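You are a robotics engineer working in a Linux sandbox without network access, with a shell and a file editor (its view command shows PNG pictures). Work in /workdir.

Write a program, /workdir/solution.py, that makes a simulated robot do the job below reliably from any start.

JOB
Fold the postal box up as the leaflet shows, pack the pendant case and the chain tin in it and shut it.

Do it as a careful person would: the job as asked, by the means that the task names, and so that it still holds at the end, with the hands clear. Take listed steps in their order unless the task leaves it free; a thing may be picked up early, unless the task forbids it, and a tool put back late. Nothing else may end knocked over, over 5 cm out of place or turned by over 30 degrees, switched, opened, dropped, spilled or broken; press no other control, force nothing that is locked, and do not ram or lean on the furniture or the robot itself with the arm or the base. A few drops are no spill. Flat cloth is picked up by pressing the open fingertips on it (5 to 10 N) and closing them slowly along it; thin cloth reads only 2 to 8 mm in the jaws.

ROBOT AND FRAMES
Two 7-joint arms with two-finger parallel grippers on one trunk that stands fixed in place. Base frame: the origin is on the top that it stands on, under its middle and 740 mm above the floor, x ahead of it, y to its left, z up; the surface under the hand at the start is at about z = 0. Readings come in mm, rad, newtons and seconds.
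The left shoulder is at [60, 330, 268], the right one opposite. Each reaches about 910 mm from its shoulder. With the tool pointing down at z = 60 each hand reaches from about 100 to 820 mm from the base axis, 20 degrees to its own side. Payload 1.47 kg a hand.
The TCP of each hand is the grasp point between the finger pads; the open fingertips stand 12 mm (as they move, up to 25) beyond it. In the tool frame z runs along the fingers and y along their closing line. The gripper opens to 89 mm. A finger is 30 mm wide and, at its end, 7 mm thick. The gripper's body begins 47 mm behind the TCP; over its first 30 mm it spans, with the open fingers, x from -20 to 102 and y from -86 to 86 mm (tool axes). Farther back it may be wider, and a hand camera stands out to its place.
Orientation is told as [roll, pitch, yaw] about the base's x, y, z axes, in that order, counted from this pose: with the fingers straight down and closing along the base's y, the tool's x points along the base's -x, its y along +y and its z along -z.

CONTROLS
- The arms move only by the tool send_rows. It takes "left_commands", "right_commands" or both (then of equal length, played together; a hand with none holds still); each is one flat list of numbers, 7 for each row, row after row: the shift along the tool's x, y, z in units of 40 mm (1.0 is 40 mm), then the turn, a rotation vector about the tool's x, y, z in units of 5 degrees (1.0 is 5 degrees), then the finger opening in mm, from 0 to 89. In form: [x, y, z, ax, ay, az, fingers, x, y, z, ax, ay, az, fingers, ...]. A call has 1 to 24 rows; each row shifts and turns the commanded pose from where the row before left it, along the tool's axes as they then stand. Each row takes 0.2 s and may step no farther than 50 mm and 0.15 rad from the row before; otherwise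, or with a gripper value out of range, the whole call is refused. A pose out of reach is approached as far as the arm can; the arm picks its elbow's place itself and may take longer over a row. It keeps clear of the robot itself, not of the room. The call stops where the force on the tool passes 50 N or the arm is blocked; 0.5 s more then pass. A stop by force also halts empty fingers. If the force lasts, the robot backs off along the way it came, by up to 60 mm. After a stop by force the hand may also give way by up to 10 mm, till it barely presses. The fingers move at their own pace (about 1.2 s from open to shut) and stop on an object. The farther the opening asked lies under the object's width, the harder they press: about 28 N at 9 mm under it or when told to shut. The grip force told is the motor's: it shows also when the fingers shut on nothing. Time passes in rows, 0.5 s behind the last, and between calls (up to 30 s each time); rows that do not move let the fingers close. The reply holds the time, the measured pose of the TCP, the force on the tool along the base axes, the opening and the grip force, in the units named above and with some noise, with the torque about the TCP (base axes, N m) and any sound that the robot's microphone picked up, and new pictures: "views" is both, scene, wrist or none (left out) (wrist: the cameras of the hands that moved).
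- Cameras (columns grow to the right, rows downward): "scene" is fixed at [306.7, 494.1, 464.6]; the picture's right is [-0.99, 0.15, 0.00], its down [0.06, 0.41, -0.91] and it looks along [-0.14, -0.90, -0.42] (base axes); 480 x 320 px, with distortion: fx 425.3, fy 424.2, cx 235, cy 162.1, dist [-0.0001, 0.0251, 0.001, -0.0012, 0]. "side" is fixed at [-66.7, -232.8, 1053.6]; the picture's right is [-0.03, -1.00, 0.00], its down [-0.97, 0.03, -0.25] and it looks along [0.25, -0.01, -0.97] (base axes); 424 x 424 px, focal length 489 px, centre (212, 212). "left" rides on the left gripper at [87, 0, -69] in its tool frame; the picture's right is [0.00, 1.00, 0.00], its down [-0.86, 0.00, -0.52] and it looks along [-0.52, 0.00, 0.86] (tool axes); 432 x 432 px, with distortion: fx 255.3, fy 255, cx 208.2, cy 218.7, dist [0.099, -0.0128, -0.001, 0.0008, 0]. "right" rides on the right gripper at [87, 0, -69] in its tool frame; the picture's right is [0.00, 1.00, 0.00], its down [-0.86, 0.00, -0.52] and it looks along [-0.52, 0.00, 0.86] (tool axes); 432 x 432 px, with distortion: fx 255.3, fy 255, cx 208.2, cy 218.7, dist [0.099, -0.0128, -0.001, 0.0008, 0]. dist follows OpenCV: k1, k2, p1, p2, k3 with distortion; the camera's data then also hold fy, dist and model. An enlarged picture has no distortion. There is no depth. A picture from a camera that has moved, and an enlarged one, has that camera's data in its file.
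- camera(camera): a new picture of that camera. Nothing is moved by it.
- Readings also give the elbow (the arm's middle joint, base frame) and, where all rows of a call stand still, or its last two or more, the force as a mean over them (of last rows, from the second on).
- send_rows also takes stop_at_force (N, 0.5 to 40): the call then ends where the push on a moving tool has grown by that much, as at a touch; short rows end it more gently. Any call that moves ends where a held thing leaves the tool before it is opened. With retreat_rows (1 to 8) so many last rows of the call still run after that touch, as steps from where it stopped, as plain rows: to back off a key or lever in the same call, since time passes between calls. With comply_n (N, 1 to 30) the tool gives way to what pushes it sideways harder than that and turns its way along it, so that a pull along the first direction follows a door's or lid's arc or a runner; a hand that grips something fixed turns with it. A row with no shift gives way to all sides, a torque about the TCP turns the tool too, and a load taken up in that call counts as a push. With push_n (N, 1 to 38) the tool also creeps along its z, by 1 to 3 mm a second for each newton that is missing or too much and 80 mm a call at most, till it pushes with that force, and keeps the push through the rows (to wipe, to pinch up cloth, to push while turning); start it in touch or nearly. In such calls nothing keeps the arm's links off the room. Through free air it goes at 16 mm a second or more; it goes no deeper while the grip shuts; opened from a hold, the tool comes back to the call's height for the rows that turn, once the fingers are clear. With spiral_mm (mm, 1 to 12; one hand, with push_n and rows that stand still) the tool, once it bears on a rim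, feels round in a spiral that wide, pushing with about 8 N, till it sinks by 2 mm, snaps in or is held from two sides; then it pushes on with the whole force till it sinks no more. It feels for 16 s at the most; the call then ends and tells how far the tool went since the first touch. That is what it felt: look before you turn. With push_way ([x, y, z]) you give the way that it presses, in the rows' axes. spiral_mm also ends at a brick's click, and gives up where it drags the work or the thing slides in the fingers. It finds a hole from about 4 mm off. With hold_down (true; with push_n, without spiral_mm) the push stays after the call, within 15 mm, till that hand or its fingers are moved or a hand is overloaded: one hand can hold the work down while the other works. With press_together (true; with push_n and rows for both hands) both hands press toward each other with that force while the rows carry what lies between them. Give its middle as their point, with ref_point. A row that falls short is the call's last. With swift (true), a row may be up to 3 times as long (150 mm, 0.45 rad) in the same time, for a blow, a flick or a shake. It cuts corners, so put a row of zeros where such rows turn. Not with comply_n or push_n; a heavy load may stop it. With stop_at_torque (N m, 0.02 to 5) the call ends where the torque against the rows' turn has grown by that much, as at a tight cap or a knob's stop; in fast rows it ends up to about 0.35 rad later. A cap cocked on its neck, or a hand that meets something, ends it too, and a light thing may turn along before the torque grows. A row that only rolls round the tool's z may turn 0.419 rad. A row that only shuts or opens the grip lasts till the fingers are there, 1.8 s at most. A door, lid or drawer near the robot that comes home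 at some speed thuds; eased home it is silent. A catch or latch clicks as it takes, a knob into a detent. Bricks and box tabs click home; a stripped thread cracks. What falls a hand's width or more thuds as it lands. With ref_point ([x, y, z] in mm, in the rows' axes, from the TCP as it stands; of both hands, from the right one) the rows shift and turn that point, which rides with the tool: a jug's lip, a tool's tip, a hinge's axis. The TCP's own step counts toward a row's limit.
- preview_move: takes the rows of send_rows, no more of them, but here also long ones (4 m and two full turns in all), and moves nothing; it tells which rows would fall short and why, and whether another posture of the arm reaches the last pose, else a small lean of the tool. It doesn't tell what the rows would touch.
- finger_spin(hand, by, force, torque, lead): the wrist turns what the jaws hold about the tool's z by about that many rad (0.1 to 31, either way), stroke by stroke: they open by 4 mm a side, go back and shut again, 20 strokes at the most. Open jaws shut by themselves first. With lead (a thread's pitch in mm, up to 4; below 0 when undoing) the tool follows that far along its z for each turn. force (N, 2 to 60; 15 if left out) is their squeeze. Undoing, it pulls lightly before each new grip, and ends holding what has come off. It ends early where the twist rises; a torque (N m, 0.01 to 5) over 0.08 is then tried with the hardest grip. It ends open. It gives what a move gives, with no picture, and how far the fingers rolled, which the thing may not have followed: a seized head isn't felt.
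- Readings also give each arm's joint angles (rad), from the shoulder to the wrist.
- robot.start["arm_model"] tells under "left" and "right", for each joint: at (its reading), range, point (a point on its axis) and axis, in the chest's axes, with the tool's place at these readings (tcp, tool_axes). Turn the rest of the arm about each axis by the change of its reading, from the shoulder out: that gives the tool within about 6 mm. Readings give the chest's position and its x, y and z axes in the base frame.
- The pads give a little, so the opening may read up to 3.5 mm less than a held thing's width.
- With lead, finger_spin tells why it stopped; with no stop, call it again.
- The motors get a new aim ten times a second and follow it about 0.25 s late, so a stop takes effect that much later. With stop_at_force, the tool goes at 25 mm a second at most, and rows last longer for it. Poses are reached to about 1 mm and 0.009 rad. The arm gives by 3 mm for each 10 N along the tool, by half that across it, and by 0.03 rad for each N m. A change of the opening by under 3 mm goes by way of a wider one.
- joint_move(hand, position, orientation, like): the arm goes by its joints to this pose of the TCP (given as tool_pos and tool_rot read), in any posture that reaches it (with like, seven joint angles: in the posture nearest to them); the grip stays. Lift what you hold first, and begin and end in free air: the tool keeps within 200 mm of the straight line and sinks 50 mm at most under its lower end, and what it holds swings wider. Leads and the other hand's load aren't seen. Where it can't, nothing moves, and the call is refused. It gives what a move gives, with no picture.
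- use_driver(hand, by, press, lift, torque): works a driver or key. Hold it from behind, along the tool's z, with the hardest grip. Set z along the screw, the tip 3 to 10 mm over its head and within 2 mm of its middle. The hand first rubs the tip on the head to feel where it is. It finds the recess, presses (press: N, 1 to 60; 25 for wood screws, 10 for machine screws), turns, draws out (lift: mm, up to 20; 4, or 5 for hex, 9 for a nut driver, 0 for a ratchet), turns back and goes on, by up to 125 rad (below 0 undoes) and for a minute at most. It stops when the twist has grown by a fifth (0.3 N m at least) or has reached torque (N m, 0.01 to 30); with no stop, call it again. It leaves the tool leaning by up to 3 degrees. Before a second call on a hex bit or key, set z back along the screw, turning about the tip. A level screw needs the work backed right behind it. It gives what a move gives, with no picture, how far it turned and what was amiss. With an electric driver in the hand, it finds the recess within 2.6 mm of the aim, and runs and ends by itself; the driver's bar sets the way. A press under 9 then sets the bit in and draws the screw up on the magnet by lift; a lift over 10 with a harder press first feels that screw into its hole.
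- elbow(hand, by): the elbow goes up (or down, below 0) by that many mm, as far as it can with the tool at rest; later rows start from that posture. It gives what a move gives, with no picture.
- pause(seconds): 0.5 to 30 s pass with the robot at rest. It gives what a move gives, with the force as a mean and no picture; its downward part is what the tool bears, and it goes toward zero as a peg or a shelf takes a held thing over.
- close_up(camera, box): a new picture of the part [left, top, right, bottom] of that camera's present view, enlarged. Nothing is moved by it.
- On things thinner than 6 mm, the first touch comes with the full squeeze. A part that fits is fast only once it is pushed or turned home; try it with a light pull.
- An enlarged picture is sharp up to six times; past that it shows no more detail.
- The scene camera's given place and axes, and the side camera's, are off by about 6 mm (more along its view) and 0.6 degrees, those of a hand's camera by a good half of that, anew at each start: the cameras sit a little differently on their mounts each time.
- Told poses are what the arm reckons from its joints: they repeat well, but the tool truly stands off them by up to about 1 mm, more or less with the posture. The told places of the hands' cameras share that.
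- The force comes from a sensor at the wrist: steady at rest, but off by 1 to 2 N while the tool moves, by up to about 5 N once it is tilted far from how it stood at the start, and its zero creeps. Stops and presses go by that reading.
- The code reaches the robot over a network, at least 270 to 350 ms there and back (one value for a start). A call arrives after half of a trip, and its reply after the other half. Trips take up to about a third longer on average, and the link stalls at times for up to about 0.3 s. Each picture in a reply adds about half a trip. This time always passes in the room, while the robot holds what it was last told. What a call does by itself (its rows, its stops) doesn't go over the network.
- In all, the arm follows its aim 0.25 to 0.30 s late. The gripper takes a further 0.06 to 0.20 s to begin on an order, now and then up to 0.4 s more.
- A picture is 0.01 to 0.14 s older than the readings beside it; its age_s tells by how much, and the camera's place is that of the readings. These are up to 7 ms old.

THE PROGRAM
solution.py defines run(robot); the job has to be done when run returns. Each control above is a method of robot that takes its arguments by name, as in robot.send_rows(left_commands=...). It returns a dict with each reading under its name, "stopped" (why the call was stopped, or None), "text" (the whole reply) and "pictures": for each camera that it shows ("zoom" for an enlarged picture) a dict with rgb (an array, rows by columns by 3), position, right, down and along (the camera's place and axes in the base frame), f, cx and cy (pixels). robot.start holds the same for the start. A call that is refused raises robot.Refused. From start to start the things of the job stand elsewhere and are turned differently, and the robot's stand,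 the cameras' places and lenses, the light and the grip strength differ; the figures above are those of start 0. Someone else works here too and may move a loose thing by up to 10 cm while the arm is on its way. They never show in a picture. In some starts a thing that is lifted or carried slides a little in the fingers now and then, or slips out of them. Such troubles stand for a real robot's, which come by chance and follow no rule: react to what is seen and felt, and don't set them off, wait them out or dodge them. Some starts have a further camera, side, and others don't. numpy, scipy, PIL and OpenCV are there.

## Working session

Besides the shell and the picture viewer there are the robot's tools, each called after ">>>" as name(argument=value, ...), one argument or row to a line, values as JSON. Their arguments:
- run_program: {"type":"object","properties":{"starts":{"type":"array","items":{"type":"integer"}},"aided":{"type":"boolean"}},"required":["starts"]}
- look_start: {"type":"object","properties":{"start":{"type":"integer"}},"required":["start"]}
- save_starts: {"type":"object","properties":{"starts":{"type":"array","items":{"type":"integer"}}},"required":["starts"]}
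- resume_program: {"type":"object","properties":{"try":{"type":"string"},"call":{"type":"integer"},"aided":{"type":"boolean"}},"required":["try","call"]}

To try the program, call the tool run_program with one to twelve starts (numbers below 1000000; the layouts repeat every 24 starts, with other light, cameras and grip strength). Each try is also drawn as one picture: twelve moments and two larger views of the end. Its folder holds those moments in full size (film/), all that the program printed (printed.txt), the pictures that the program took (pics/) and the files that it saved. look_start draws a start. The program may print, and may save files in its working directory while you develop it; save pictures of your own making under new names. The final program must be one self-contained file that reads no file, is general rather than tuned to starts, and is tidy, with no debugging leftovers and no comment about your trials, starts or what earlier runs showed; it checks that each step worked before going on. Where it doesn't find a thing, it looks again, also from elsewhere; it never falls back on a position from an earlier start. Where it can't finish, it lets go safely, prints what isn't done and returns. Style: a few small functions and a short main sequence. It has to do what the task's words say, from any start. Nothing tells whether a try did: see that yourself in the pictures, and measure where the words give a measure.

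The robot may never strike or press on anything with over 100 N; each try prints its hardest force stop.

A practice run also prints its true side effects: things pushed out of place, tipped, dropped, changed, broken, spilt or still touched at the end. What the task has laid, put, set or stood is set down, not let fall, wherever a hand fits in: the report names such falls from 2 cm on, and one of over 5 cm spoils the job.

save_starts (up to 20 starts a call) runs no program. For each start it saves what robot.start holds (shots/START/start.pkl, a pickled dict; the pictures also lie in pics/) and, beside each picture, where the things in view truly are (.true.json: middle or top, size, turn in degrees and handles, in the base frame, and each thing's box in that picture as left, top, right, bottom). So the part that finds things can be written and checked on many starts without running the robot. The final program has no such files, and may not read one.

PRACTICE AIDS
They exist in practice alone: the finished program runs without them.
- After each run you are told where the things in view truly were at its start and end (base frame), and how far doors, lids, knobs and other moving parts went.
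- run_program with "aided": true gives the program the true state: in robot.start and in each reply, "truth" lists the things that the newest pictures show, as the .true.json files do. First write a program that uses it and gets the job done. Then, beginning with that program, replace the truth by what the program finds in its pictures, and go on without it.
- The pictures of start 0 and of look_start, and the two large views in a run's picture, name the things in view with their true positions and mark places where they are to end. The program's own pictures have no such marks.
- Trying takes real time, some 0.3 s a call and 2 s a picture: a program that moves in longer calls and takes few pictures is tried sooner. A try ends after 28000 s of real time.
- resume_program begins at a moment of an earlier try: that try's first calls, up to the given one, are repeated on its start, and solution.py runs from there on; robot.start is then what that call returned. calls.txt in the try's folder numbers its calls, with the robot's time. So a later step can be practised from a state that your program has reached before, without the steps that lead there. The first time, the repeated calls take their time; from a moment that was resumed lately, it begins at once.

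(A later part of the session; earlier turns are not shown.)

>>> run_program(
  starts=[212,213,214,215,216,217,218,219,220,221,222,223],
)

```text
start 212: the program ran to its end; ended at 1126 s after 553 calls; force stops 0; side effects: none; picture: runs/056_start212/film.png
truly, at the start (base frame, mm): postal box middle [94.0, -184.0, 2.0], turned 89.0 degrees; pendant case middle [119.0, 198.0, 19.0], turned 9.0 degrees; postal box inside top [93.0, -184.0, 3.0], turned 89.0 degrees; chain tin middle [134.0, 105.0, 18.0], turned 9.0 degrees; postal box inner wall middle [249.0, -187.0, 2.0], turned to -0.0 degrees (shut 90.0, open 0.0); postal box wall top middle [221.0, -186.0, 2.0], turned to -0.0 degrees (shut 90.0, open 0.0); postal box left front ear middle [190.0, -298.0, 2.0], turned to -0.0 degrees (shut 90.0, open 0.0); postal box front wall middle [192.0, -186.0, 2.0], turned to -0.0 degrees (shut 90.0, open 0.0); postal box right front ear middle [194.0, -74.0, 2.0], turned to -0.0 degrees (shut 90.0, open 0.0); order board middle [126.0, 151.0, 5.0], turned 9.0 degrees; postal box left side middle [93.0, -296.0, 2.0], turned to -0.0 degrees (shut 90.0, open 0.0)
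truly, at the end (base frame, mm): postal box middle [252.0, -240.0, 2.0], turned 0.0 degrees; postal box inside top [252.0, -239.0, 3.0], turned 0.0 degrees; chain tin middle [215.0, -237.0, 12.0], turned 69.0 degrees; order board middle [126.0, 151.0, 5.0], turned 9.0 degrees; postal box wall top middle [251.0, -309.0, 53.0], turned to 90.7 degrees (shut 90.0, open 0.0); postal box left front ear middle [194.0, -308.0, 27.0], turned to 89.6 degrees (shut 90.0, open 0.0); postal box front wall middle [251.0, -312.0, 27.0], turned to 89.4 degrees (shut 90.0, open 0.0); postal box inner wall middle [251.0, -305.0, 27.0], turned to 88.6 degrees (shut 90.0, open 0.0); postal box lid flap middle [251.0, -301.0, 30.0], turned to 86.7 degrees (shut 90.0, open 0.0); postal box left back ear middle [194.0, -171.0, 27.0], turned to 89.5 degrees (shut 90.0, open 0.0); postal box back wall middle [252.0, -168.0, 27.0], turned to 87.6 degrees (shut 90.0, open 0.0); postal box right front ear middle [309.0, -309.0, 27.0], turned to 89.6 degrees (shut 90.0, open 0.0); postal box right back ear middle [310.0, -172.0, 27.0], turned to 89.4 degrees (shut 90.0, open 0.0); postal box lid middle [252.0, -233.0, 52.0], turned to 93.0 degrees (shut 90.0, open 0.0); postal box left lid wing middle [171.0, -236.0, 33.0], turned to 95.2 degrees (shut 90.0, open 0.0); postal box left side middle [165.0, -240.0, 27.0], turned to 89.9 degrees (shut 90.0, open 0.0)
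truly, parts that move: postal box inner wall turns from 90 (shut) to 0 (open) degrees: -0 at the start, -0.6 to 107.9 on the way, 88.6 at the end; postal box wall top turns from 90 (shut) to 0 (open) degrees: -0 at the start, -0.1 to 98 on the way, 90.7 at the end; postal box left front ear turns from 90 (shut) to 0 (open) degrees: -0 at the start, -59.6 to 165.3 on the way, 89.6 at the end; postal box front wall turns from 90 (shut) to 0 (open) degrees: -0 at the start, -0 to 90.5 on the way, 89.4 at the end; postal box right front ear turns from 90 (shut) to 0 (open) degrees: -0 at the start, -55.7 to 166.3 on the way, 89.6 at the end; postal box left side turns from 90 (shut) to 0 (open) degrees: -0 at the start, -0 to 155 on the way, 89.9 at the end; postal box right side turns from 90 (shut) to 0 (open) degrees: -0 at the start, -0 to 153.8 on the way, 89.5 at the end; postal box left back ear turns from 90 (shut) to 0 (open) degrees: 0 at the start, -59.5 to 169.4 on the way, 89.5 at the end

start 213: the program ran to its end; ended at 1602 s after 734 calls; force stops 0; side effects: none; picture: runs/056_start213/film.png
truly, at the start (base frame, mm): postal box middle [70.0, 164.0, 2.0], turned -71.0 degrees; pendant case middle [215.0, -76.0, 19.0], turned -15.0 degrees; postal box inside top [71.0, 165.0, 3.0], turned -71.0 degrees; chain tin middle [191.0, -167.0, 18.0], turned -15.0 degrees; postal box leaflet middle [534.0, 172.0, 133.0], turned -87.0 degrees; postal box lid flap middle [331.0, 255.0, 2.0], turned to 0.0 degrees (shut 90.0, open 0.0); postal box lid middle [248.0, 226.0, 2.0], turned to 0.0 degrees (shut 90.0, open 0.0); postal box left lid wing middle [218.0, 323.0, 2.0], turned to 0.0 degrees (shut 90.0, open 0.0); order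 board middle [203.0, -122.0, 5.0], turned -15.0 degrees; postal box right lid wing middle [284.0, 132.0, 2.0], turned to 0.0 degrees (shut 90.0, open 0.0); postal box right back ear middle [198.0, 90.0, 2.0], turned to 0.0 degrees (shut 90.0, open 0.0); postal box back wall middle [161.0, 196.0, 2.0], turned to -0.0 degrees (shut 90.0, open 0.0); postal box left back ear middle [124.0, 302.0, 2.0], turned to 0.0 degrees (shut 90.0, open 0.0)
truly, at the end (base frame, mm): postal box middle [273.0, 110.0, 2.0], turned 5.0 degrees; pendant case middle [307.0, 116.0, 13.0], turned 91.0 degrees; postal box inside top [273.0, 112.0, 3.0], turned 5.0 degrees; chain tin middle [229.0, 110.0, 12.0], turned 110.0 degrees; postal box lid middle [272.0, 117.0, 52.0], turned to 92.7 degrees (shut 90.0, open 0.0); postal box wall top middle [279.0, 42.0, 52.0], turned to 93.1 degrees (shut 90.0, open 0.0); postal box lid flap middle [278.0, 50.0, 31.0], turned to 86.9 degrees (shut 90.0, open 0.0); postal box left lid wing middle [192.0, 107.0, 33.0], turned to 93.4 degrees (shut 90.0, open 0.0); postal box inner wall middle [278.0, 45.0, 27.0], turned to 86.1 degrees (shut 90.0, open 0.0); postal box right lid wing middle [352.0, 121.0, 33.0], turned to 95.3 degrees (shut 90.0, open 0.0); postal box front wall middle [279.0, 38.0, 27.0], turned to 89.5 degrees (shut 90.0, open 0.0); postal box back wall middle [266.0, 182.0, 27.0], turned to 87.5 degrees (shut 90.0, open 0.0); postal box left side middle [186.0, 102.0, 27.0], turned to 89.9 degrees (shut 90.0, open 0.0); postal box left front ear middle [222.0, 37.0, 27.0], turned to 89.6 degrees (shut 90.0, open 0.0); postal box right side middle [359.0, 118.0, 27.0], turned to 89.9 degrees (shut 90.0, open 0.0); postal box right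 front ear middle [336.0, 47.0, 27.0], turned to 89.6 degrees (shut 90.0, open 0.0)
truly, parts that move: postal box lid flap turns from 90 (shut) to 0 (open) degrees: 0 at the start, -3.3 to 102.6 on the way, 86.9 at the end; postal box lid turns from 90 (shut) to 0 (open) degrees: 0 at the start, -0.2 to 92.7 on the way, 92.7 at the end; postal box left lid wing turns from 90 (shut) to 0 (open) degrees: 0 at the start, 0 to 169.2 on the way, 93.4 at the end; postal box right lid wing turns from 90 (shut) to 0 (open) degrees: 0 at the start, 0 to 168.7 on the way, 95.3 at the end; postal box right back ear turns from 90 (shut) to 0 (open) degrees: 0 at the start, -63.4 to 166.1 on the way, 89.4 at the end; postal box back wall turns from 90 (shut) to 0 (open) degrees: -0 at the start, -0.6 to 90.5 on the way, 87.5 at the end; postal box left back ear turns from 90 (shut) to 0 (open) degrees: 0 at the start, -61.3 to 166.1 on the way, 89.4 at the end; postal box right side turns from 90 (shut) to 0 (open) degrees: -0 at the start, -0 to 156.2 on the way, 89.9 at the end

start 214: the program ran to its end; ended at 1491 s after 730 calls; force stops 0; side effects: none; picture: runs/056_start214/film.png
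truly, at the start (base frame, mm): postal box middle [168.0, 151.0, 2.0], turned -90.0 degrees; pendant case middle [86.0, -155.0, 19.0], turned 75.0 degrees; postal box inside top [170.0, 151.0, 3.0], turned -90.0 degrees; chain tin middle [177.0, -180.0, 18.0], turned 75.0 degrees; postal box leaflet middle [574.0, 122.0, 133.0], turned -100.0 degrees; postal box left lid wing middle [361.0, 251.0, 2.0], turned to 0.0 degrees (shut 90.0, open 0.0); postal box lid middle [358.0, 150.0, 2.0], turned to 0.0 degrees (shut 90.0, open 0.0); postal box lid flap middle [445.0, 150.0, 2.0], turned to 0.0 degrees (shut 90.0, open 0.0); postal box left back ear middle [266.0, 262.0, 2.0], turned to 0.0 degrees (shut 90.0, open 0.0); postal box back wall middle [266.0, 150.0, 2.0], turned to -0.0 degrees (shut 90.0, open 0.0); postal box right lid wing middle [360.0, 49.0, 2.0], turned to 0.0 degrees (shut 90.0, open 0.0); postal box left side middle [169.0, 263.0, 2.0], turned to -0.0 degrees (shut 90.0, open 0.0); postal box right back ear middle [264.0, 38.0, 2.0], turned to 0.0 degrees (shut 90.0, open 0.0); postal box right side middle [168.0, 39.0, 2.0], turned to -0.0 degrees (shut 90.0, open 0.0); order board middle [131.0, -167.0, 5.0], turned 75.0 degrees; postal box left front ear middle [71.0, 263.0, 2.0], turned to -0.0 degrees (shut 90.0, open 0.0)
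truly, at the end (base frame, mm): postal box middle [300.0, 33.0, 2.0], turned -8.0 degrees; pendant case middle [344.0, 31.0, 13.0], turned -93.0 degrees; postal box inside top [301.0, 35.0, 3.0], turned -8.0 degrees; chain tin middle [265.0, 42.0, 12.0], turned 67.0 degrees; postal box wall top middle [291.0, -35.0, 53.0], turned to 90.0 degrees (shut 90.0, open 0.0); postal box lid middle [301.0, 40.0, 52.0], turned to 92.7 degrees (shut 90.0, open 0.0); postal box lid flap middle [292.0, -27.0, 31.0], turned to 85.7 degrees (shut 90.0, open 0.0); postal box inner wall middle [292.0, -32.0, 27.0], turned to 90.6 degrees (shut 90.0, open 0.0); postal box front wall middle [291.0, -38.0, 27.0], turned to 89.5 degrees (shut 90.0, open 0.0); postal box right front ear middle [348.0, -42.0, 27.0], turned to 89.6 degrees (shut 90.0, open 0.0); postal box left front ear middle [235.0, -27.0, 27.0], turned to 89.6 degrees (shut 90.0, open 0.0); postal box right lid wing middle [381.0, 26.0, 33.0], turned to 94.9 degrees (shut 90.0, open 0.0); postal box left lid wing middle [222.0, 48.0, 33.0], turned to 95.5 degrees (shut 90.0, open 0.0); postal box right side middle [386.0, 21.0, 27.0], turned to 90.0 degrees (shut 90.0, open 0.0); postal box left side middle [215.0, 45.0, 27.0], turned to 90.1 degrees (shut 90.0, open 0.0); postal box back wall middle [310.0, 105.0, 27.0], turned to 87.5 degrees (shut 90.0, open 0.0)
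truly, parts that move: postal box left lid wing turns from 90 (shut) to 0 (open) degrees: 0 at the start, 0 to 169.5 on the way, 95.5 at the end; postal box lid turns from 90 (shut) to 0 (open) degrees: 0 at the start, -0.2 to 92.7 on the way, 92.7 at the end; postal box lid flap turns from 90 (shut) to 0 (open) degrees: 0 at the start, -3.9 to 99.4 on the way, 85.7 at the end; postal box left back ear turns from 90 (shut) to 0 (open) degrees: 0 at the start, -60.3 to 166.5 on the way, 89.5 at the end; postal box back wall turns from 90 (shut) to 0 (open) degrees: -0 at the start, -0.6 to 90.5 on the way, 87.5 at the end; postal box right lid wing turns from 90 (shut) to 0 (open) degrees: 0 at the start, 0 to 168.1 on the way, 94.9 at the end; postal box left side turns from 90 (shut) to 0 (open) degrees: -0 at the start, -0 to 155.2 on the way, 90.1 at the end; postal box right back ear turns from 90 (shut) to 0 (open) degrees: 0 at the start, -57.9 to 166 on the way, 89.5 at the end
anew: stopped in row 3 (right hand): the arm was blocked; the commanded pose is now the measured one
anew: stopped in row 3 (right hand): the arm was blocked; the commanded pose is now the measured one
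anew: there is no free way for the arms
anew: the fingertip found nothing to press on
anew: the fingertip found nothing to press on

start 215: the program ran to its end; ended at 1119 s after 534 calls; force stops 0; side effects: none; picture: runs/056_start215/film.png
truly, at the start (base frame, mm): postal box middle [166.0, 152.0, 2.0], turned -56.0 degrees; pendant case middle [208.0, -199.0, 19.0], turned 28.0 degrees; postal box inside top [167.0, 153.0, 3.0], turned -56.0 degrees; chain tin middle [253.0, -281.0, 18.0], turned 28.0 degrees; postal box right lid wing middle [381.0, 178.0, 2.0], turned to 0.0 degrees (shut 90.0, open 0.0); postal box right back ear middle [309.0, 115.0, 2.0], turned to 0.0 degrees (shut 90.0, open 0.0); postal box leaflet middle [595.0, 187.0, 133.0], turned -95.0 degrees; order board middle [231.0, -240.0, 5.0], turned 28.0 degrees; postal box lid middle [322.0, 260.0, 2.0], turned to 0.0 degrees (shut 90.0, open 0.0); postal box back wall middle [246.0, 208.0, 2.0], turned to -0.0 degrees (shut 90.0, open 0.0); postal box right side middle [229.0, 60.0, 2.0], turned to -0.0 degrees (shut 90.0, open 0.0); postal box lid flap middle [394.0, 309.0, 2.0], turned to 0.0 degrees (shut 90.0, open 0.0); postal box left lid wing middle [267.0, 345.0, 2.0], turned to 0.0 degrees (shut 90.0, open 0.0); postal box left back ear middle [182.0, 300.0, 2.0], turned to 0.0 degrees (shut 90.0, open 0.0); postal box right front ear middle [149.0, 5.0, 2.0], turned to -0.0 degrees (shut 90.0, open 0.0); postal box front wall middle [85.0, 97.0, 2.0], turned to -0.0 degrees (shut 90.0, open 0.0)
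truly, at the end (base frame, mm): postal box middle [293.0, 142.0, 2.0], turned -165.0 degrees; pendant case middle [256.0, 128.0, 13.0], turned -167.0 degrees; postal box inside top [293.0, 140.0, 3.0], turned -165.0 degrees; chain tin middle [330.0, 147.0, 12.0], turned -107.0 degrees; postal box wall top middle [275.0, 208.0, 52.0], turned to 94.4 degrees (shut 90.0, open 0.0); postal box lid middle [294.0, 135.0, 52.0], turned to 92.8 degrees (shut 90.0, open 0.0); postal box lid flap middle [277.0, 200.0, 31.0], turned to 86.9 degrees (shut 90.0, open 0.0); postal box front wall middle [274.0, 211.0, 27.0], turned to 89.5 degrees (shut 90.0, open 0.0); postal box inner wall middle [276.0, 204.0, 27.0], turned to 84.8 degrees (shut 90.0, open 0.0); postal box right front ear middle [219.0, 193.0, 27.0], turned to 89.6 degrees (shut 90.0, open 0.0); postal box left front ear middle [330.0, 222.0, 27.0], turned to 89.6 degrees (shut 90.0, open 0.0); postal box right lid wing middle [216.0, 117.0, 33.0], turned to 95.4 degrees (shut 90.0, open 0.0); postal box left lid wing middle [371.0, 158.0, 33.0], turned to 95.3 degrees (shut 90.0, open 0.0); postal box right side middle [209.0, 119.0, 27.0], turned to 89.9 degrees (shut 90.0, open 0.0); postal box left side middle [376.0, 164.0, 27.0], turned to 89.9 degrees (shut 90.0, open 0.0); postal box back wall middle [311.0, 71.0, 27.0], turned to 87.6 degrees (shut 90.0, open 0.0)
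truly, parts that move: postal box right lid wing turns from 90 (shut) to 0 (open) degrees: 0 at the start, 0 to 168.7 on the way, 95.4 at the end; postal box right back ear turns from 90 (shut) to 0 (open) degrees: 0 at the start, -60.2 to 167.7 on the way, 89.5 at the end; postal box lid turns from 90 (shut) to 0 (open) degrees: 0 at the start, -0.4 to 92.8 on the way, 92.8 at the end; postal box back wall turns from 90 (shut) to 0 (open) degrees: -0 at the start, -0.4 to 90.5 on the way, 87.6 at the end; postal box right side turns from 90 (shut) to 0 (open) degrees: -0 at the start, -0 to 155.2 on the way, 89.9 at the end; postal box lid flap turns from 90 (shut) to 0 (open) degrees: 0 at the start, -3.7 to 102.8 on the way, 86.9 at the end; postal box left lid wing turns from 90 (shut) to 0 (open) degrees: 0 at the start, 0 to 169 on the way, 95.3 at the end; postal box left back ear turns from 90 (shut) to 0 (open) degrees: 0 at the start, -59 to 167.1 on the way, 89.4 at the end

start 216: the program ran to its end; ended at 1112 s after 514 calls; force stops 1, the hardest at 50 N; side effects: none; picture: runs/056_start216/film.png
truly, at the start (base frame, mm): postal box middle [124.0, -169.0, 2.0], turned -100.0 degrees; pendant case middle [237.0, -424.0, 19.0], turned -18.0 degrees; postal box inside top [126.0, -169.0, 3.0], turned -100.0 degrees; chain tin middle [209.0, -514.0, 18.0], turned -18.0 degrees; postal box leaflet middle [576.0, -161.0, 133.0], turned -87.0 degrees; postal box left lid wing middle [331.0, -103.0, 2.0], turned to 0.0 degrees (shut 90.0, open 0.0); postal box left back ear middle [239.0, -76.0, 2.0], turned to 0.0 degrees (shut 90.0, open 0.0); postal box lid flap middle [396.0, -218.0, 2.0], turned to 0.0 degrees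 (shut 90.0, open 0.0); postal box lid middle [310.0, -202.0, 2.0], turned to 0.0 degrees (shut 90.0, open 0.0); postal box back wall middle [220.0, -186.0, 2.0], turned to -0.0 degrees (shut 90.0, open 0.0); postal box left side middle [144.0, -58.0, 2.0], turned to -0.0 degrees (shut 90.0, open 0.0); order board middle [223.0, -469.0, 5.0], turned -18.0 degrees; postal box right lid wing middle [295.0, -303.0, 2.0], turned to 0.0 degrees (shut 90.0, open 0.0); postal box right back ear middle [199.0, -296.0, 2.0], turned to 0.0 degrees (shut 90.0, open 0.0)
truly, at the end (base frame, mm): postal box middle [283.0, -135.0, 2.0], turned -16.0 degrees; pendant case middle [318.0, -142.0, 13.0], turned -15.0 degrees; postal box inside top [283.0, -133.0, 3.0], turned -16.0 degrees; postal box wall top middle [264.0, -201.0, 53.0], turned to 91.0 degrees (shut 90.0, open 0.0); postal box lid middle [285.0, -128.0, 52.0], turned to 92.7 degrees (shut 90.0, open 0.0); postal box lid flap middle [267.0, -193.0, 31.0], turned to 87.0 degrees (shut 90.0, open 0.0); postal box inner wall middle [265.0, -197.0, 27.0], turned to 88.2 degrees (shut 90.0, open 0.0); postal box front wall middle [264.0, -204.0, 27.0], turned to 89.4 degrees (shut 90.0, open 0.0); postal box left front ear middle [209.0, -185.0, 27.0], turned to 89.6 degrees (shut 90.0, open 0.0); postal box right front ear middle [320.0, -216.0, 27.0], turned to 89.6 degrees (shut 90.0, open 0.0); postal box left lid wing middle [207.0, -109.0, 33.0], turned to 95.1 degrees (shut 90.0, open 0.0); postal box right lid wing middle [361.0, -152.0, 33.0], turned to 95.0 degrees (shut 90.0, open 0.0); postal box left side middle [199.0, -111.0, 27.0], turned to 89.9 degrees (shut 90.0, open 0.0); postal box right side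 middle [366.0, -158.0, 27.0], turned to 89.7 degrees (shut 90.0, open 0.0); postal box back wall middle [302.0, -65.0, 27.0], turned to 87.5 degrees (shut 90.0, open 0.0); order board middle [223.0, -469.0, 5.0], turned -18.0 degrees
truly, parts that move: postal box left lid wing turns from 90 (shut) to 0 (open) degrees: 0 at the start, 0 to 168.2 on the way, 95.1 at the end; postal box left back ear turns from 90 (shut) to 0 (open) degrees: 0 at the start, -54.6 to 163.4 on the way, 89.5 at the end; postal box lid flap turns from 90 (shut) to 0 (open) degrees: 0 at the start, -3.6 to 101.8 on the way, 87 at the end; postal box lid turns from 90 (shut) to 0 (open) degrees: 0 at the start, -0.3 to 92.7 on the way, 92.7 at the end; postal box back wall turns from 90 (shut) to 0 (open) degrees: -0 at the start, -0.3 to 90.5 on the way, 87.5 at the end; postal box left side turns from 90 (shut) to 0 (open) degrees: -0 at the start, -0 to 153.5 on the way, 89.9 at the end; postal box right lid wing turns from 90 (shut) to 0 (open) degrees: 0 at the start, 0 to 168.4 on the way, 95 at the end; postal box right back ear turns from 90 (shut) to 0 (open) degrees: 0 at the start, -58.6 to 162.9 on the way, 89.4 at the end
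anew: stopped in row 4 (right hand): the force on the tool passed its limit at 50 N (the readings are from after the stop); the commanded pose is now the measured one

start 217: the program ran to its end; ended at 1166 s after 566 calls; force stops 0; side effects: none; picture: runs/056_start217/film.png
truly, at the start (base frame, mm): postal box middle [145.0, 158.0, 2.0], turned -79.0 degrees; pendant case middle [245.0, -72.0, 19.0], turned -101.0 degrees; postal box inside top [147.0, 159.0, 3.0], turned -79.0 degrees; chain tin middle [153.0, -55.0, 18.0], turned -101.0 degrees; postal box leaflet middle [581.0, 172.0, 133.0], turned -93.0 degrees; postal box left lid wing middle [315.0, 294.0, 2.0], turned to 0.0 degrees (shut 90.0, open 0.0); postal box lid flap middle [417.0, 211.0, 2.0], turned to 0.0 degrees (shut 90.0, open 0.0); postal box left back ear middle [219.0, 287.0, 2.0], turned to 0.0 degrees (shut 90.0, open 0.0); postal box lid middle [331.0, 194.0, 2.0], turned to 0.0 degrees (shut 90.0, open 0.0); postal box right lid wing middle [353.0, 96.0, 2.0], turned to 0.0 degrees (shut 90.0, open 0.0); postal box back wall middle [241.0, 177.0, 2.0], turned to -0.0 degrees (shut 90.0, open 0.0); postal box right back ear middle [261.0, 67.0, 2.0], turned to 0.0 degrees (shut 90.0, open 0.0); postal box left side middle [124.0, 269.0, 2.0], turned to -0.0 degrees (shut 90.0, open 0.0); polishing cloth middle [336.0, 796.0, 17.0], its own corners [[271.0, 856.0, 12.0], [249.0, 783.0, 10.0], [399.0, 776.0, 1.0], [387.0, 893.0, 1.0]], 25% lying open; order board middle [199.0, -64.0, 5.0], turned -101.0 degrees
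truly, at the end (base frame, mm): postal box middle [272.0, 161.0, 2.0], turned -12.0 degrees; pendant case middle [314.0, 154.0, 13.0], turned 77.0 degrees; postal box inside top [273.0, 162.0, 3.0], turned -12.0 degrees; chain tin middle [236.0, 170.0, 12.0], turned -112.0 degrees; postal box wall top middle [258.0, 94.0, 52.0], turned to 92.9 degrees (shut 90.0, open 0.0); postal box lid middle [274.0, 168.0, 52.0], turned to 92.7 degrees (shut 90.0, open 0.0); postal box lid flap middle [260.0, 102.0, 31.0], turned to 86.9 degrees (shut 90.0, open 0.0); postal box inner wall middle [259.0, 97.0, 27.0], turned to 86.4 degrees (shut 90.0, open 0.0); postal box front wall middle [257.0, 90.0, 27.0], turned to 89.4 degrees (shut 90.0, open 0.0); postal box left front ear middle [202.0, 106.0, 27.0], turned to 89.6 degrees (shut 90.0, open 0.0); postal box right front ear middle [314.0, 82.0, 27.0], turned to 89.6 degrees (shut 90.0, open 0.0); postal box right lid wing middle [352.0, 148.0, 33.0], turned to 95.1 degrees (shut 90.0, open 0.0); postal box left lid wing middle [194.0, 181.0, 33.0], turned to 94.5 degrees (shut 90.0, open 0.0); postal box right side middle [357.0, 143.0, 27.0], turned to 89.9 degrees (shut 90.0, open 0.0); postal box left side middle [187.0, 179.0, 27.0], turned to 89.6 degrees (shut 90.0, open 0.0); postal box back wall middle [287.0, 232.0, 27.0], turned to 87.6 degrees (shut 90.0, open 0.0)
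truly, parts that move: postal box left lid wing turns from 90 (shut) to 0 (open) degrees: 0 at the start, 0 to 167.5 on the way, 94.5 at the end; postal box lid flap turns from 90 (shut) to 0 (open) degrees: 0 at the start, -3.6 to 101.7 on the way, 86.9 at the end; postal box left back ear turns from 90 (shut) to 0 (open) degrees: 0 at the start, -54.6 to 162.2 on the way, 89.4 at the end; postal box lid turns from 90 (shut) to 0 (open) degrees: 0 at the start, -0.3 to 92.7 on the way, 92.7 at the end; postal box right lid wing turns from 90 (shut) to 0 (open) degrees: 0 at the start, 0 to 168.4 on the way, 95.1 at the end; postal box back wall turns from 90 (shut) to 0 (open) degrees: -0 at the start, -0.9 to 90.5 on the way, 87.6 at the end; postal box right back ear turns from 90 (shut) to 0 (open) degrees: 0 at the start, -54.7 to 165.6 on the way, 89.4 at the end; postal box left side turns from 90 (shut) to 0 (open) degrees: -0 at the start, -0 to 153.5 on the way, 89.6 at the end

start 218: the program ran to its end; ended at 1200 s after 549 calls; force stops 0; side effects: none; picture: runs/056_start218/film.png
truly, at the start (base frame, mm): postal box middle [138.0, 157.0, 2.0], turned 114.0 degrees; pendant case middle [105.0, 505.0, 19.0], turned 99.0 degrees; postal box inside top [136.0, 156.0, 3.0], turned 114.0 degrees; chain tin middle [197.0, 519.0, 18.0], turned 99.0 degrees; postal box left front ear middle [273.0, 95.0, 2.0], turned to -0.0 degrees (shut 90.0, open 0.0); postal box inner wall middle [279.0, 220.0, 2.0], turned to -0.0 degrees (shut 90.0, open 0.0); postal box wall top middle [253.0, 209.0, 2.0], turned to -0.0 degrees (shut 90.0, open 0.0); order board middle [151.0, 512.0, 5.0], turned 99.0 degrees; postal box front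 wall middle [227.0, 197.0, 2.0], turned to -0.0 degrees (shut 90.0, open 0.0); postal box left side middle [184.0, 54.0, 2.0], turned to -0.0 degrees (shut 90.0, open 0.0); postal box right front ear middle [181.0, 299.0, 2.0], turned to -0.0 degrees (shut 90.0, open 0.0); postal box left back ear middle [96.0, 15.0, 2.0], turned to 0.0 degrees (shut 90.0, open 0.0)
truly, at the end (base frame, mm): postal box middle [263.0, -160.0, 2.0], turned -3.0 degrees; pendant case middle [301.0, -160.0, 13.0], turned -93.0 degrees; postal box inside top [263.0, -158.0, 3.0], turned -3.0 degrees; chain tin middle [225.0, -155.0, 12.0], turned 96.0 degrees; postal box wall top middle [259.0, -228.0, 52.0], turned to 93.3 degrees (shut 90.0, open 0.0); postal box lid middle [264.0, -153.0, 52.0], turned to 92.8 degrees (shut 90.0, open 0.0); postal box lid flap middle [260.0, -220.0, 31.0], turned to 86.9 degrees (shut 90.0, open 0.0); postal box front wall middle [259.0, -232.0, 27.0], turned to 89.5 degrees (shut 90.0, open 0.0); postal box inner wall middle [260.0, -224.0, 27.0], turned to 85.9 degrees (shut 90.0, open 0.0); postal box left front ear middle [202.0, -225.0, 27.0], turned to 89.6 degrees (shut 90.0, open 0.0); postal box right front ear middle [316.0, -232.0, 27.0], turned to 89.6 degrees (shut 90.0, open 0.0); postal box left lid wing middle [184.0, -151.0, 33.0], turned to 95.9 degrees (shut 90.0, open 0.0); postal box right lid wing middle [343.0, -160.0, 33.0], turned to 97.3 degrees (shut 90.0, open 0.0); postal box left side middle [177.0, -155.0, 27.0], turned to 89.6 degrees (shut 90.0, open 0.0); postal box right side middle [350.0, -165.0, 27.0], turned to 89.8 degrees (shut 90.0, open 0.0); postal box back wall middle [268.0, -87.0, 27.0], turned to 87.6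 degrees (shut 90.0, open 0.0)
truly, parts that move: postal box left front ear turns from 90 (shut) to 0 (open) degrees: -0 at the start, -55.5 to 167 on the way, 89.6 at the end; postal box inner wall turns from 90 (shut) to 0 (open) degrees: -0 at the start, -1.1 to 108.4 on the way, 85.9 at the end; postal box wall top turns from 90 (shut) to 0 (open) degrees: -0 at the start, -0 to 97.7 on the way, 93.3 at the end; postal box front wall turns from 90 (shut) to 0 (open) degrees: -0 at the start, -0.1 to 90.5 on the way, 89.5 at the end; postal box left side turns from 90 (shut) to 0 (open) degrees: -0 at the start, -0 to 153.8 on the way, 89.6 at the end; postal box right front ear turns from 90 (shut) to 0 (open) degrees: -0 at the start, -53.1 to 166.7 on the way, 89.6 at the end; postal box left back ear turns from 90 (shut) to 0 (open) degrees: 0 at the start, -55.5 to 163 on the way, 89.4 at the end; postal box back wall turns from 90 (shut) to 0 (open) degrees: -0 at the start, -0.5 to 90.5 on the way, 87.6 at the end

start 219: the program ran to its end; ended at 1197 s after 573 calls; force stops 0; side effects: none; picture: runs/056_start219/film.png
truly, at the start (base frame, mm): postal box middle [176.0, 117.0, 2.0], turned -77.0 degrees; pendant case middle [174.0, -179.0, 19.0], turned 121.0 degrees; postal box inside top [178.0, 117.0, 3.0], turned -77.0 degrees; chain tin middle [255.0, -130.0, 18.0], turned 121.0 degrees; postal box leaflet middle [573.0, 54.0, 133.0], turned -94.0 degrees; postal box lid flap middle [446.0, 177.0, 2.0], turned to 0.0 degrees (shut 90.0, open 0.0); postal box lid middle [361.0, 158.0, 2.0], turned to 0.0 degrees (shut 90.0, open 0.0); postal box left lid wing middle [342.0, 258.0, 2.0], turned to 0.0 degrees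 (shut 90.0, open 0.0); postal box right lid wing middle [386.0, 60.0, 2.0], turned to 0.0 degrees (shut 90.0, open 0.0); postal box back wall middle [271.0, 138.0, 2.0], turned to -0.0 degrees (shut 90.0, open 0.0); postal box right back ear middle [295.0, 29.0, 2.0], turned to 0.0 degrees (shut 90.0, open 0.0); order board middle [215.0, -155.0, 5.0], turned 121.0 degrees; postal box left back ear middle [246.0, 247.0, 2.0], turned to 0.0 degrees (shut 90.0, open 0.0); postal box right side middle [201.0, 7.0, 2.0], turned to -0.0 degrees (shut 90.0, open 0.0); postal box left side middle [152.0, 226.0, 2.0], turned to -0.0 degrees (shut 90.0, open 0.0); postal box right front ear middle [105.0, -14.0, 2.0], turned to -0.0 degrees (shut 90.0, open 0.0)
truly, at the end (base frame, mm): postal box middle [306.0, 350.0, 2.0], turned -179.0 degrees; pendant case middle [274.0, 347.0, 13.0], turned 92.0 degrees; postal box inside top [306.0, 349.0, 3.0], turned -179.0 degrees; chain tin middle [350.0, 348.0, 12.0], turned 93.0 degrees; postal box wall top middle [305.0, 419.0, 52.0], turned to 94.0 degrees (shut 90.0, open 0.0); postal box lid middle [307.0, 343.0, 52.0], turned to 92.7 degrees (shut 90.0, open 0.0); postal box lid flap middle [305.0, 411.0, 31.0], turned to 87.0 degrees (shut 90.0, open 0.0); postal box left front ear middle [362.0, 420.0, 27.0], turned to 89.6 degrees (shut 90.0, open 0.0); postal box front wall middle [305.0, 422.0, 27.0], turned to 89.5 degrees (shut 90.0, open 0.0); postal box inner wall middle [305.0, 415.0, 27.0], turned to 85.2 degrees (shut 90.0, open 0.0); postal box left lid wing middle [387.0, 348.0, 33.0], turned to 93.0 degrees (shut 90.0, open 0.0); postal box left side middle [393.0, 352.0, 27.0], turned to 89.7 degrees (shut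 90.0, open 0.0); postal box right front ear middle [248.0, 418.0, 27.0], turned to 89.6 degrees (shut 90.0, open 0.0); postal box right lid wing middle [226.0, 345.0, 33.0], turned to 95.2 degrees (shut 90.0, open 0.0); postal box left back ear middle [366.0, 283.0, 27.0], turned to 89.4 degrees (shut 90.0, open 0.0); order board middle [215.0, -155.0, 5.0], turned 121.0 degrees
truly, parts that move: postal box lid flap turns from 90 (shut) to 0 (open) degrees: 0 at the start, -5.5 to 100.6 on the way, 87 at the end; postal box lid turns from 90 (shut) to 0 (open) degrees: 0 at the start, -0.2 to 92.7 on the way, 92.7 at the end; postal box left lid wing turns from 90 (shut) to 0 (open) degrees: 0 at the start, 0 to 168.2 on the way, 93 at the end; postal box right lid wing turns from 90 (shut) to 0 (open) degrees: 0 at the start, 0 to 168.8 on the way, 95.2 at the end; postal box back wall turns from 90 (shut) to 0 (open) degrees: -0 at the start, -0.7 to 90.5 on the way, 87.5 at the end; postal box right back ear turns from 90 (shut) to 0 (open) degrees: 0 at the start, -52.3 to 167 on the way, 89.5 at the end; postal box left back ear turns from 90 (shut) to 0 (open) degrees: 0 at the start, -54 to 162.7 on the way, 89.4 at the end; postal box right side turns from 90 (shut) to 0 (open) degrees: -0 at the start, -0 to 152.9 on the way, 89.9 at the end
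anew: stopped in row 4 (right hand): the arm was blocked (hand on something outside); the commanded pose is now the measured one
anew: stopped in row 4 (right hand): the arm was blocked; the commanded pose is now the measured one
anew: stopped in row 4 (right hand): the arm was blocked; the commanded pose is now the measured one
anew: stopped in row 4 (right hand): the arm was blocked (hand on something outside); the commanded pose is now the measured one

start 220: the program ran to its end; ended at 1122 s after 545 calls; force stops 0; side effects: none; picture: runs/056_start220/film.png
truly, at the start (base frame, mm): postal box middle [172.0, 146.0, 2.0], turned -87.0 degrees; pendant case middle [214.0, -80.0, 19.0], turned 68.0 degrees; postal box inside top [174.0, 146.0, 3.0], turned -87.0 degrees; chain tin middle [301.0, -115.0, 18.0], turned 68.0 degrees; postal box leaflet middle [595.0, 167.0, 133.0], turned -90.0 degrees; postal box right lid wing middle [369.0, 55.0, 2.0], turned to 0.0 degrees (shut 90.0, open 0.0); postal box left lid wing middle [359.0, 257.0, 2.0], turned to 0.0 degrees (shut 90.0, open 0.0); order board middle [258.0, -97.0, 5.0], turned 68.0 degrees; postal box right back ear middle [274.0, 39.0, 2.0], turned to 0.0 degrees (shut 90.0, open 0.0); postal box lid flap middle [448.0, 161.0, 2.0], turned to 0.0 degrees (shut 90.0, open 0.0); postal box lid middle [361.0, 156.0, 2.0], turned to 0.0 degrees (shut 90.0, open 0.0); postal box left back ear middle [263.0, 263.0, 2.0], turned to 0.0 degrees (shut 90.0, open 0.0); postal box right side middle [178.0, 34.0, 2.0], turned to -0.0 degrees (shut 90.0, open 0.0); postal box back wall middle [269.0, 151.0, 2.0], turned to -0.0 degrees (shut 90.0, open 0.0); postal box right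 front ear middle [80.0, 29.0, 2.0], turned to -0.0 degrees (shut 90.0, open 0.0)
truly, at the end (base frame, mm): postal box middle [318.0, 380.0, 2.0], turned -178.0 degrees; pendant case middle [288.0, 379.0, 13.0], turned -178.0 degrees; postal box inside top [318.0, 379.0, 3.0], turned -178.0 degrees; postal box wall top middle [316.0, 449.0, 53.0], turned to 89.7 degrees (shut 90.0, open 0.0); postal box lid middle [318.0, 373.0, 51.0], turned to 93.4 degrees (shut 90.0, open 0.0); postal box lid flap middle [316.0, 441.0, 29.0], turned to 86.2 degrees (shut 90.0, open 0.0); postal box inner wall middle [316.0, 445.0, 27.0], turned to 89.6 degrees (shut 90.0, open 0.0); postal box front wall middle [316.0, 452.0, 27.0], turned to 89.4 degrees (shut 90.0, open 0.0); postal box left front ear middle [373.0, 451.0, 27.0], turned to 89.6 degrees (shut 90.0, open 0.0); postal box right front ear middle [259.0, 447.0, 27.0], turned to 89.6 degrees (shut 90.0, open 0.0); postal box left lid wing middle [398.0, 379.0, 32.0], turned to 96.3 degrees (shut 90.0, open 0.0); postal box right lid wing middle [238.0, 374.0, 32.0], turned to 95.1 degrees (shut 90.0, open 0.0); postal box left side middle [405.0, 383.0, 27.0], turned to 89.5 degrees (shut 90.0, open 0.0); postal box right side middle [231.0, 378.0, 27.0], turned to 89.9 degrees (shut 90.0, open 0.0); postal box back wall middle [320.0, 308.0, 27.0], turned to 87.6 degrees (shut 90.0, open 0.0); postal box left back ear middle [378.0, 314.0, 27.0], turned to 89.4 degrees (shut 90.0, open 0.0)
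truly, parts that move: postal box right lid wing turns from 90 (shut) to 0 (open) degrees: 0 at the start, 0 to 168.2 on the way, 95.1 at the end; postal box left lid wing turns from 90 (shut) to 0 (open) degrees: 0 at the start, 0 to 170.7 on the way, 96.3 at the end; postal box right back ear turns from 90 (shut) to 0 (open) degrees: 0 at the start, -55.9 to 166.8 on the way, 89.5 at the end; postal box lid flap turns from 90 (shut) to 0 (open) degrees: 0 at the start, -3.1 to 103.9 on the way, 86.2 at the end; postal box lid turns from 90 (shut) to 0 (open) degrees: 0 at the start, -0.3 to 93.5 on the way, 93.4 at the end; postal box left back ear turns from 90 (shut) to 0 (open) degrees: 0 at the start, -57.8 to 163.2 on the way, 89.4 at the end; postal box right side turns from 90 (shut) to 0 (open) degrees: -0 at the start, -0 to 153.9 on the way, 89.9 at the end; postal box back wall turns from 90 (shut) to 0 (open) degrees: -0 at the start, -0.8 to 90.5 on the way, 87.6 at the end
anew: stopped (right hand): the arm was blocked (forearm on something outside); the commanded pose is now the measured one
anew: stopped (right hand): the arm was blocked (forearm on something outside); the commanded pose is now the measured one

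start 221: the program ran to its end; ended at 691 s after 357 calls; force stops 1, the hardest at 50 N; side effects: none; picture: runs/056_start221/film.png
truly, at the start (base frame, mm): postal box middle [176.0, 151.0, 2.0], turned -62.0 degrees; pendant case middle [227.0, -252.0, 19.0], turned 158.0 degrees; postal box inside top [178.0, 152.0, 3.0], turned -62.0 degrees; chain tin middle [262.0, -164.0, 18.0], turned 158.0 degrees; postal box right lid wing middle [394.0, 153.0, 2.0], turned to 0.0 degrees (shut 90.0, open 0.0); postal box lid middle [343.0, 241.0, 2.0], turned to 0.0 degrees (shut 90.0, open 0.0); order board middle [245.0, -208.0, 5.0], turned 158.0 degrees; postal box back wall middle [262.0, 197.0, 2.0], turned to -0.0 degrees (shut 90.0, open 0.0); postal box right back ear middle [315.0, 98.0, 2.0], turned to 0.0 degrees (shut 90.0, open 0.0); postal box leaflet middle [570.0, 59.0, 133.0], turned -89.0 degrees; postal box lid flap middle [420.0, 283.0, 2.0], turned to 0.0 degrees (shut 90.0, open 0.0); postal box left lid wing middle [297.0, 332.0, 2.0], turned to 0.0 degrees (shut 90.0, open 0.0); postal box right side middle [229.0, 52.0, 2.0], turned to -0.0 degrees (shut 90.0, open 0.0); postal box left back ear middle [208.0, 296.0, 2.0], turned to 0.0 degrees (shut 90.0, open 0.0); postal box left side middle [123.0, 250.0, 2.0], turned to -0.0 degrees (shut 90.0, open 0.0); postal box right front ear middle [144.0, 6.0, 2.0], turned to -0.0 degrees (shut 90.0, open 0.0)
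truly, at the end (base frame, mm): postal box middle [335.0, 387.0, 2.0], turned 134.0 degrees; pendant case middle [227.0, -252.0, 19.0], turned 158.0 degrees; postal box inside top [333.0, 386.0, 3.0], turned 134.0 degrees; chain tin middle [262.0, -164.0, 18.0], turned 158.0 degrees; postal box right side middle [256.0, 467.0, 2.0], turned to 0.2 degrees (shut 90.0, open 0.0); postal box right front ear middle [326.0, 536.0, 2.0], turned to 0.2 degrees (shut 90.0, open 0.0); postal box front wall middle [404.0, 455.0, 2.0], turned to 0.1 degrees (shut 90.0, open 0.0); postal box right back ear middle [187.0, 400.0, 2.0], turned to 0.2 degrees (shut 90.0, open 0.0); postal box left side middle [395.0, 325.0, 27.0], turned to 89.6 degrees (shut 90.0, open 0.0); postal box wall top middle [425.0, 476.0, 2.0], turned to 0.0 degrees (shut 90.0, open 0.0); postal box back wall middle [265.0, 319.0, 2.0], turned to 0.0 degrees (shut 90.0, open 0.0); postal box inner wall middle [445.0, 496.0, 2.0], turned to -0.0 degrees (shut 90.0, open 0.0); postal box left front ear middle [472.0, 380.0, 27.0], turned to -30.3 degrees (shut 90.0, open 0.0); postal box left back ear middle [339.0, 250.0, 27.0], turned to -30.3 degrees (shut 90.0, open 0.0); postal box right lid wing middle [126.0, 325.0, 2.0], turned to 0.2 degrees (shut 90.0, open 0.0); polishing cloth middle [336.0, 696.0, 17.0], its own corners [[271.0, 756.0, 12.0], [248.0, 683.0, 10.0], [398.0, 677.0, 1.0], [387.0, 793.0, 1.0]], 25% lying open
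truly, parts that move: postal box right lid wing turns from 90 (shut) to 0 (open) degrees: 0 at the start, 0 to 0.2 on the way, 0.2 at the end; postal box lid turns from 90 (shut) to 0 (open) degrees: 0 at the start, -0.1 to 0.1 on the way, -0 at the end; postal box back wall turns from 90 (shut) to 0 (open) degrees: -0 at the start, -0.1 to 0.1 on the way, 0 at the end; postal box right back ear turns from 90 (shut) to 0 (open) degrees: 0 at the start, 0 to 0.2 on the way, 0.2 at the end; postal box lid flap turns from 90 (shut) to 0 (open) degrees: 0 at the start, 0 to 0.2 on the way, 0.2 at the end; postal box left lid wing turns from 90 (shut) to 0 (open) degrees: 0 at the start, 0 to 0.4 on the way, 0.3 at the end; postal box right side turns from 90 (shut) to 0 (open) degrees: -0 at the start, -0 to 0.2 on the way, 0.2 at the end; postal box left back ear turns from 90 (shut) to 0 (open) degrees: 0 at the start, -56.8 to 0.2 on the way, -30.3 at the end
anew: stopped in row 11 (left hand): the force on the tool passed its limit at 50 N (the readings are from after the stop); the commanded pose is now the measured one
anew: stopped in row 3 (right hand): the arm was blocked (hand on something outside); the commanded pose is now the measured one
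anew: stopped in row 3 (right hand): the arm was blocked; the commanded pose is now the measured one
anew: stopped in row 3 (right hand): the arm was blocked; the commanded pose is now the measured one
anew: stopped in row 4 (right hand): the arm was blocked (hand on something outside); the commanded pose is now the measured one
anew: stopped in row 3 (right hand): the arm was blocked; the commanded pose is now the measured one
anew: stopped in row 3 (right hand): the arm was blocked (hand on something outside); the commanded pose is now the measured one
anew: stopped in row 4 (right hand): the arm was blocked (hand on something outside); the commanded pose is now the measured one
anew: stopped in row 3 (right hand): the arm was blocked (hand on something outside); the commanded pose is now the measured one
anew: stopped in row 3 (right hand): the arm was blocked (hand on something outside); the commanded pose is now the measured one
anew: stopped in row 3 (right hand): the arm was blocked (hand on something outside); the commanded pose is now the measured one
anew: stopped in row 3 (right hand): the arm was blocked (hand on something outside); the commanded pose is now the measured one
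anew: stopped in row 4 (right hand): the arm was blocked (hand on something outside); the commanded pose is now the measured one
anew: stopped in row 3 (right hand): the arm was blocked (hand on something outside); the commanded pose is now the measured one
anew: stopped in row 4 (right hand): the arm was blocked (hand on something outside); the commanded pose is now the measured one
giving up, too much has gone wrong; not done: right side, right front ear, right back ear, left front ear, left back ear, front wall, inner wall, back wall, right wing, left wing, flap, pendant case, chain tin, lid, lid's edge

start 222: the program ran to its end; ended at 1275 s after 609 calls; force stops 0; side effects: none; picture: runs/056_start222/film.png
truly, at the start (base frame, mm): postal box middle [125.0, 140.0, 2.0], turned -89.0 degrees; pendant case middle [218.0, -125.0, 19.0], turned -78.0 degrees; postal box inside top [127.0, 140.0, 3.0], turned -89.0 degrees; chain tin middle [127.0, -145.0, 18.0], turned -78.0 degrees; postal box leaflet middle [550.0, 91.0, 133.0], turned -87.0 degrees; postal box left lid wing middle [316.0, 244.0, 2.0], turned to 0.0 degrees (shut 90.0, open 0.0); postal box lid flap middle [402.0, 144.0, 2.0], turned to 0.0 degrees (shut 90.0, open 0.0); postal box lid middle [315.0, 143.0, 2.0], turned to 0.0 degrees (shut 90.0, open 0.0); postal box right lid wing middle [319.0, 41.0, 2.0], turned to 0.0 degrees (shut 90.0, open 0.0); postal box left back ear middle [220.0, 253.0, 2.0], turned to 0.0 degrees (shut 90.0, open 0.0); postal box back wall middle [223.0, 141.0, 2.0], turned to -0.0 degrees (shut 90.0, open 0.0); postal box right back ear middle [224.0, 29.0, 2.0], turned to 0.0 degrees (shut 90.0, open 0.0); order board middle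 [172.0, -135.0, 5.0], turned -78.0 degrees; postal box left side middle [124.0, 252.0, 2.0], turned to -0.0 degrees (shut 90.0, open 0.0)
truly, at the end (base frame, mm): postal box middle [274.0, 91.0, 2.0], turned -176.0 degrees; pendant case middle [235.0, 86.0, 13.0], turned -177.0 degrees; postal box inside top [274.0, 89.0, 3.0], turned -176.0 degrees; chain tin middle [311.0, 89.0, 12.0], turned -135.0 degrees; postal box wall top middle [269.0, 159.0, 52.0], turned to 93.1 degrees (shut 90.0, open 0.0); postal box lid middle [274.0, 84.0, 52.0], turned to 92.8 degrees (shut 90.0, open 0.0); postal box lid flap middle [270.0, 151.0, 31.0], turned to 86.8 degrees (shut 90.0, open 0.0); postal box inner wall middle [270.0, 155.0, 27.0], turned to 86.1 degrees (shut 90.0, open 0.0); postal box front wall middle [269.0, 162.0, 27.0], turned to 89.4 degrees (shut 90.0, open 0.0); postal box left front ear middle [326.0, 162.0, 27.0], turned to 89.6 degrees (shut 90.0, open 0.0); postal box left lid wing middle [354.0, 91.0, 33.0], turned to 95.3 degrees (shut 90.0, open 0.0); postal box right lid wing middle [194.0, 82.0, 33.0], turned to 95.5 degrees (shut 90.0, open 0.0); postal box left side middle [360.0, 96.0, 27.0], turned to 89.9 degrees (shut 90.0, open 0.0); postal box right side middle [187.0, 85.0, 27.0], turned to 90.1 degrees (shut 90.0, open 0.0); postal box back wall middle [278.0, 18.0, 27.0], turned to 87.6 degrees (shut 90.0, open 0.0); postal box left back ear middle [336.0, 26.0, 27.0], turned to 89.5 degrees (shut 90.0, open 0.0)
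truly, parts that move: postal box left lid wing turns from 90 (shut) to 0 (open) degrees: 0 at the start, 0 to 168.9 on the way, 95.3 at the end; postal box lid flap turns from 90 (shut) to 0 (open) degrees: 0 at the start, -3.3 to 101.3 on the way, 86.8 at the end; postal box lid turns from 90 (shut) to 0 (open) degrees: 0 at the start, -0.3 to 92.8 on the way, 92.8 at the end; postal box right lid wing turns from 90 (shut) to 0 (open) degrees: 0 at the start, 0 to 169.3 on the way, 95.5 at the end; postal box left back ear turns from 90 (shut) to 0 (open) degrees: 0 at the start, -55.5 to 165.4 on the way, 89.5 at the end; postal box back wall turns from 90 (shut) to 0 (open) degrees: -0 at the start, -0.8 to 90.5 on the way, 87.6 at the end; postal box right back ear turns from 90 (shut) to 0 (open) degrees: 0 at the start, -59.7 to 167.2 on the way, 89.5 at the end; postal box left side turns from 90 (shut) to 0 (open) degrees: -0 at the start, -0 to 153.8 on the way, 89.9 at the end
anew: stopped (right hand): the held thing left the tool; the commanded pose is now the measured one

start 223: the program ran to its end; ended at 1057 s after 494 calls; force stops 0; side effects: none; picture: runs/056_start223/film.png
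truly, at the start (base frame, mm): postal box middle [186.0, 140.0, 2.0], turned -54.0 degrees; pendant case middle [184.0, -195.0, 19.0], turned -168.0 degrees; postal box inside top [187.0, 141.0, 3.0], turned -54.0 degrees; chain tin middle [163.0, -103.0, 18.0], turned -168.0 degrees; postal box leaflet middle [601.0, 235.0, 133.0], turned -94.0 degrees; postal box right lid wing middle [401.0, 173.0, 2.0], turned to 0.0 degrees (shut 90.0, open 0.0); postal box lid middle [338.0, 252.0, 2.0], turned to 0.0 degrees (shut 90.0, open 0.0); postal box lid flap middle [409.0, 304.0, 2.0], turned to 0.0 degrees (shut 90.0, open 0.0); postal box back wall middle [264.0, 198.0, 2.0], turned to -0.0 degrees (shut 90.0, open 0.0); postal box right back ear middle [330.0, 107.0, 2.0], turned to 0.0 degrees (shut 90.0, open 0.0); postal box left lid wing middle [281.0, 335.0, 2.0], turned to 0.0 degrees (shut 90.0, open 0.0); postal box right side middle [253.0, 50.0, 2.0], turned to -0.0 degrees (shut 90.0, open 0.0); postal box left back ear middle [197.0, 287.0, 2.0], turned to 0.0 degrees (shut 90.0, open 0.0); order board middle [174.0, -149.0, 5.0], turned -168.0 degrees; postal box right front ear middle [174.0, -8.0, 2.0], turned to -0.0 degrees (shut 90.0, open 0.0); postal box left side middle [119.0, 230.0, 2.0], turned to -0.0 degrees (shut 90.0, open 0.0)
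truly, at the end (base frame, mm): postal box middle [359.0, 24.0, 2.0], turned -168.0 degrees; pendant case middle [314.0, 11.0, 13.0], turned 14.0 degrees; postal box inside top [359.0, 22.0, 3.0], turned -168.0 degrees; chain tin middle [394.0, 29.0, 12.0], turned -66.0 degrees; postal box wall top middle [344.0, 91.0, 52.0], turned to 92.7 degrees (shut 90.0, open 0.0); postal box lid middle [360.0, 17.0, 52.0], turned to 92.6 degrees (shut 90.0, open 0.0); postal box lid flap middle [346.0, 82.0, 31.0], turned to 87.1 degrees (shut 90.0, open 0.0); postal box inner wall middle [345.0, 87.0, 27.0], turned to 86.5 degrees (shut 90.0, open 0.0); postal box front wall middle [344.0, 94.0, 27.0], turned to 89.4 degrees (shut 90.0, open 0.0); postal box right front ear middle [288.0, 79.0, 27.0], turned to 89.6 degrees (shut 90.0, open 0.0); postal box left front ear middle [400.0, 102.0, 27.0], turned to 89.6 degrees (shut 90.0, open 0.0); postal box left lid wing middle [438.0, 36.0, 33.0], turned to 96.4 degrees (shut 90.0, open 0.0); postal box right lid wing middle [281.0, 3.0, 33.0], turned to 95.2 degrees (shut 90.0, open 0.0); postal box right side middle [274.0, 6.0, 27.0], turned to 89.8 degrees (shut 90.0, open 0.0); postal box left side middle [443.0, 41.0, 27.0], turned to 89.9 degrees (shut 90.0, open 0.0); postal box back wall middle [374.0, -48.0, 27.0], turned to 87.6 degrees (shut 90.0, open 0.0)
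truly, parts that move: postal box right lid wing turns from 90 (shut) to 0 (open) degrees: 0 at the start, 0 to 168.7 on the way, 95.2 at the end; postal box lid turns from 90 (shut) to 0 (open) degrees: 0 at the start, -0.3 to 92.6 on the way, 92.6 at the end; postal box lid flap turns from 90 (shut) to 0 (open) degrees: 0 at the start, -3.7 to 102.5 on the way, 87.1 at the end; postal box back wall turns from 90 (shut) to 0 (open) degrees: -0 at the start, -0.8 to 90.5 on the way, 87.6 at the end; postal box right back ear turns from 90 (shut) to 0 (open) degrees: 0 at the start, -56.9 to 167.4 on the way, 89.5 at the end; postal box left lid wing turns from 90 (shut) to 0 (open) degrees: 0 at the start, 0 to 170.4 on the way, 96.4 at the end; postal box right side turns from 90 (shut) to 0 (open) degrees: -0 at the start, -0 to 154.2 on the way, 89.8 at the end; postal box left back ear turns from 90 (shut) to 0 (open) degrees: 0 at the start, -53.6 to 165.8 on the way, 89.5 at the end
```

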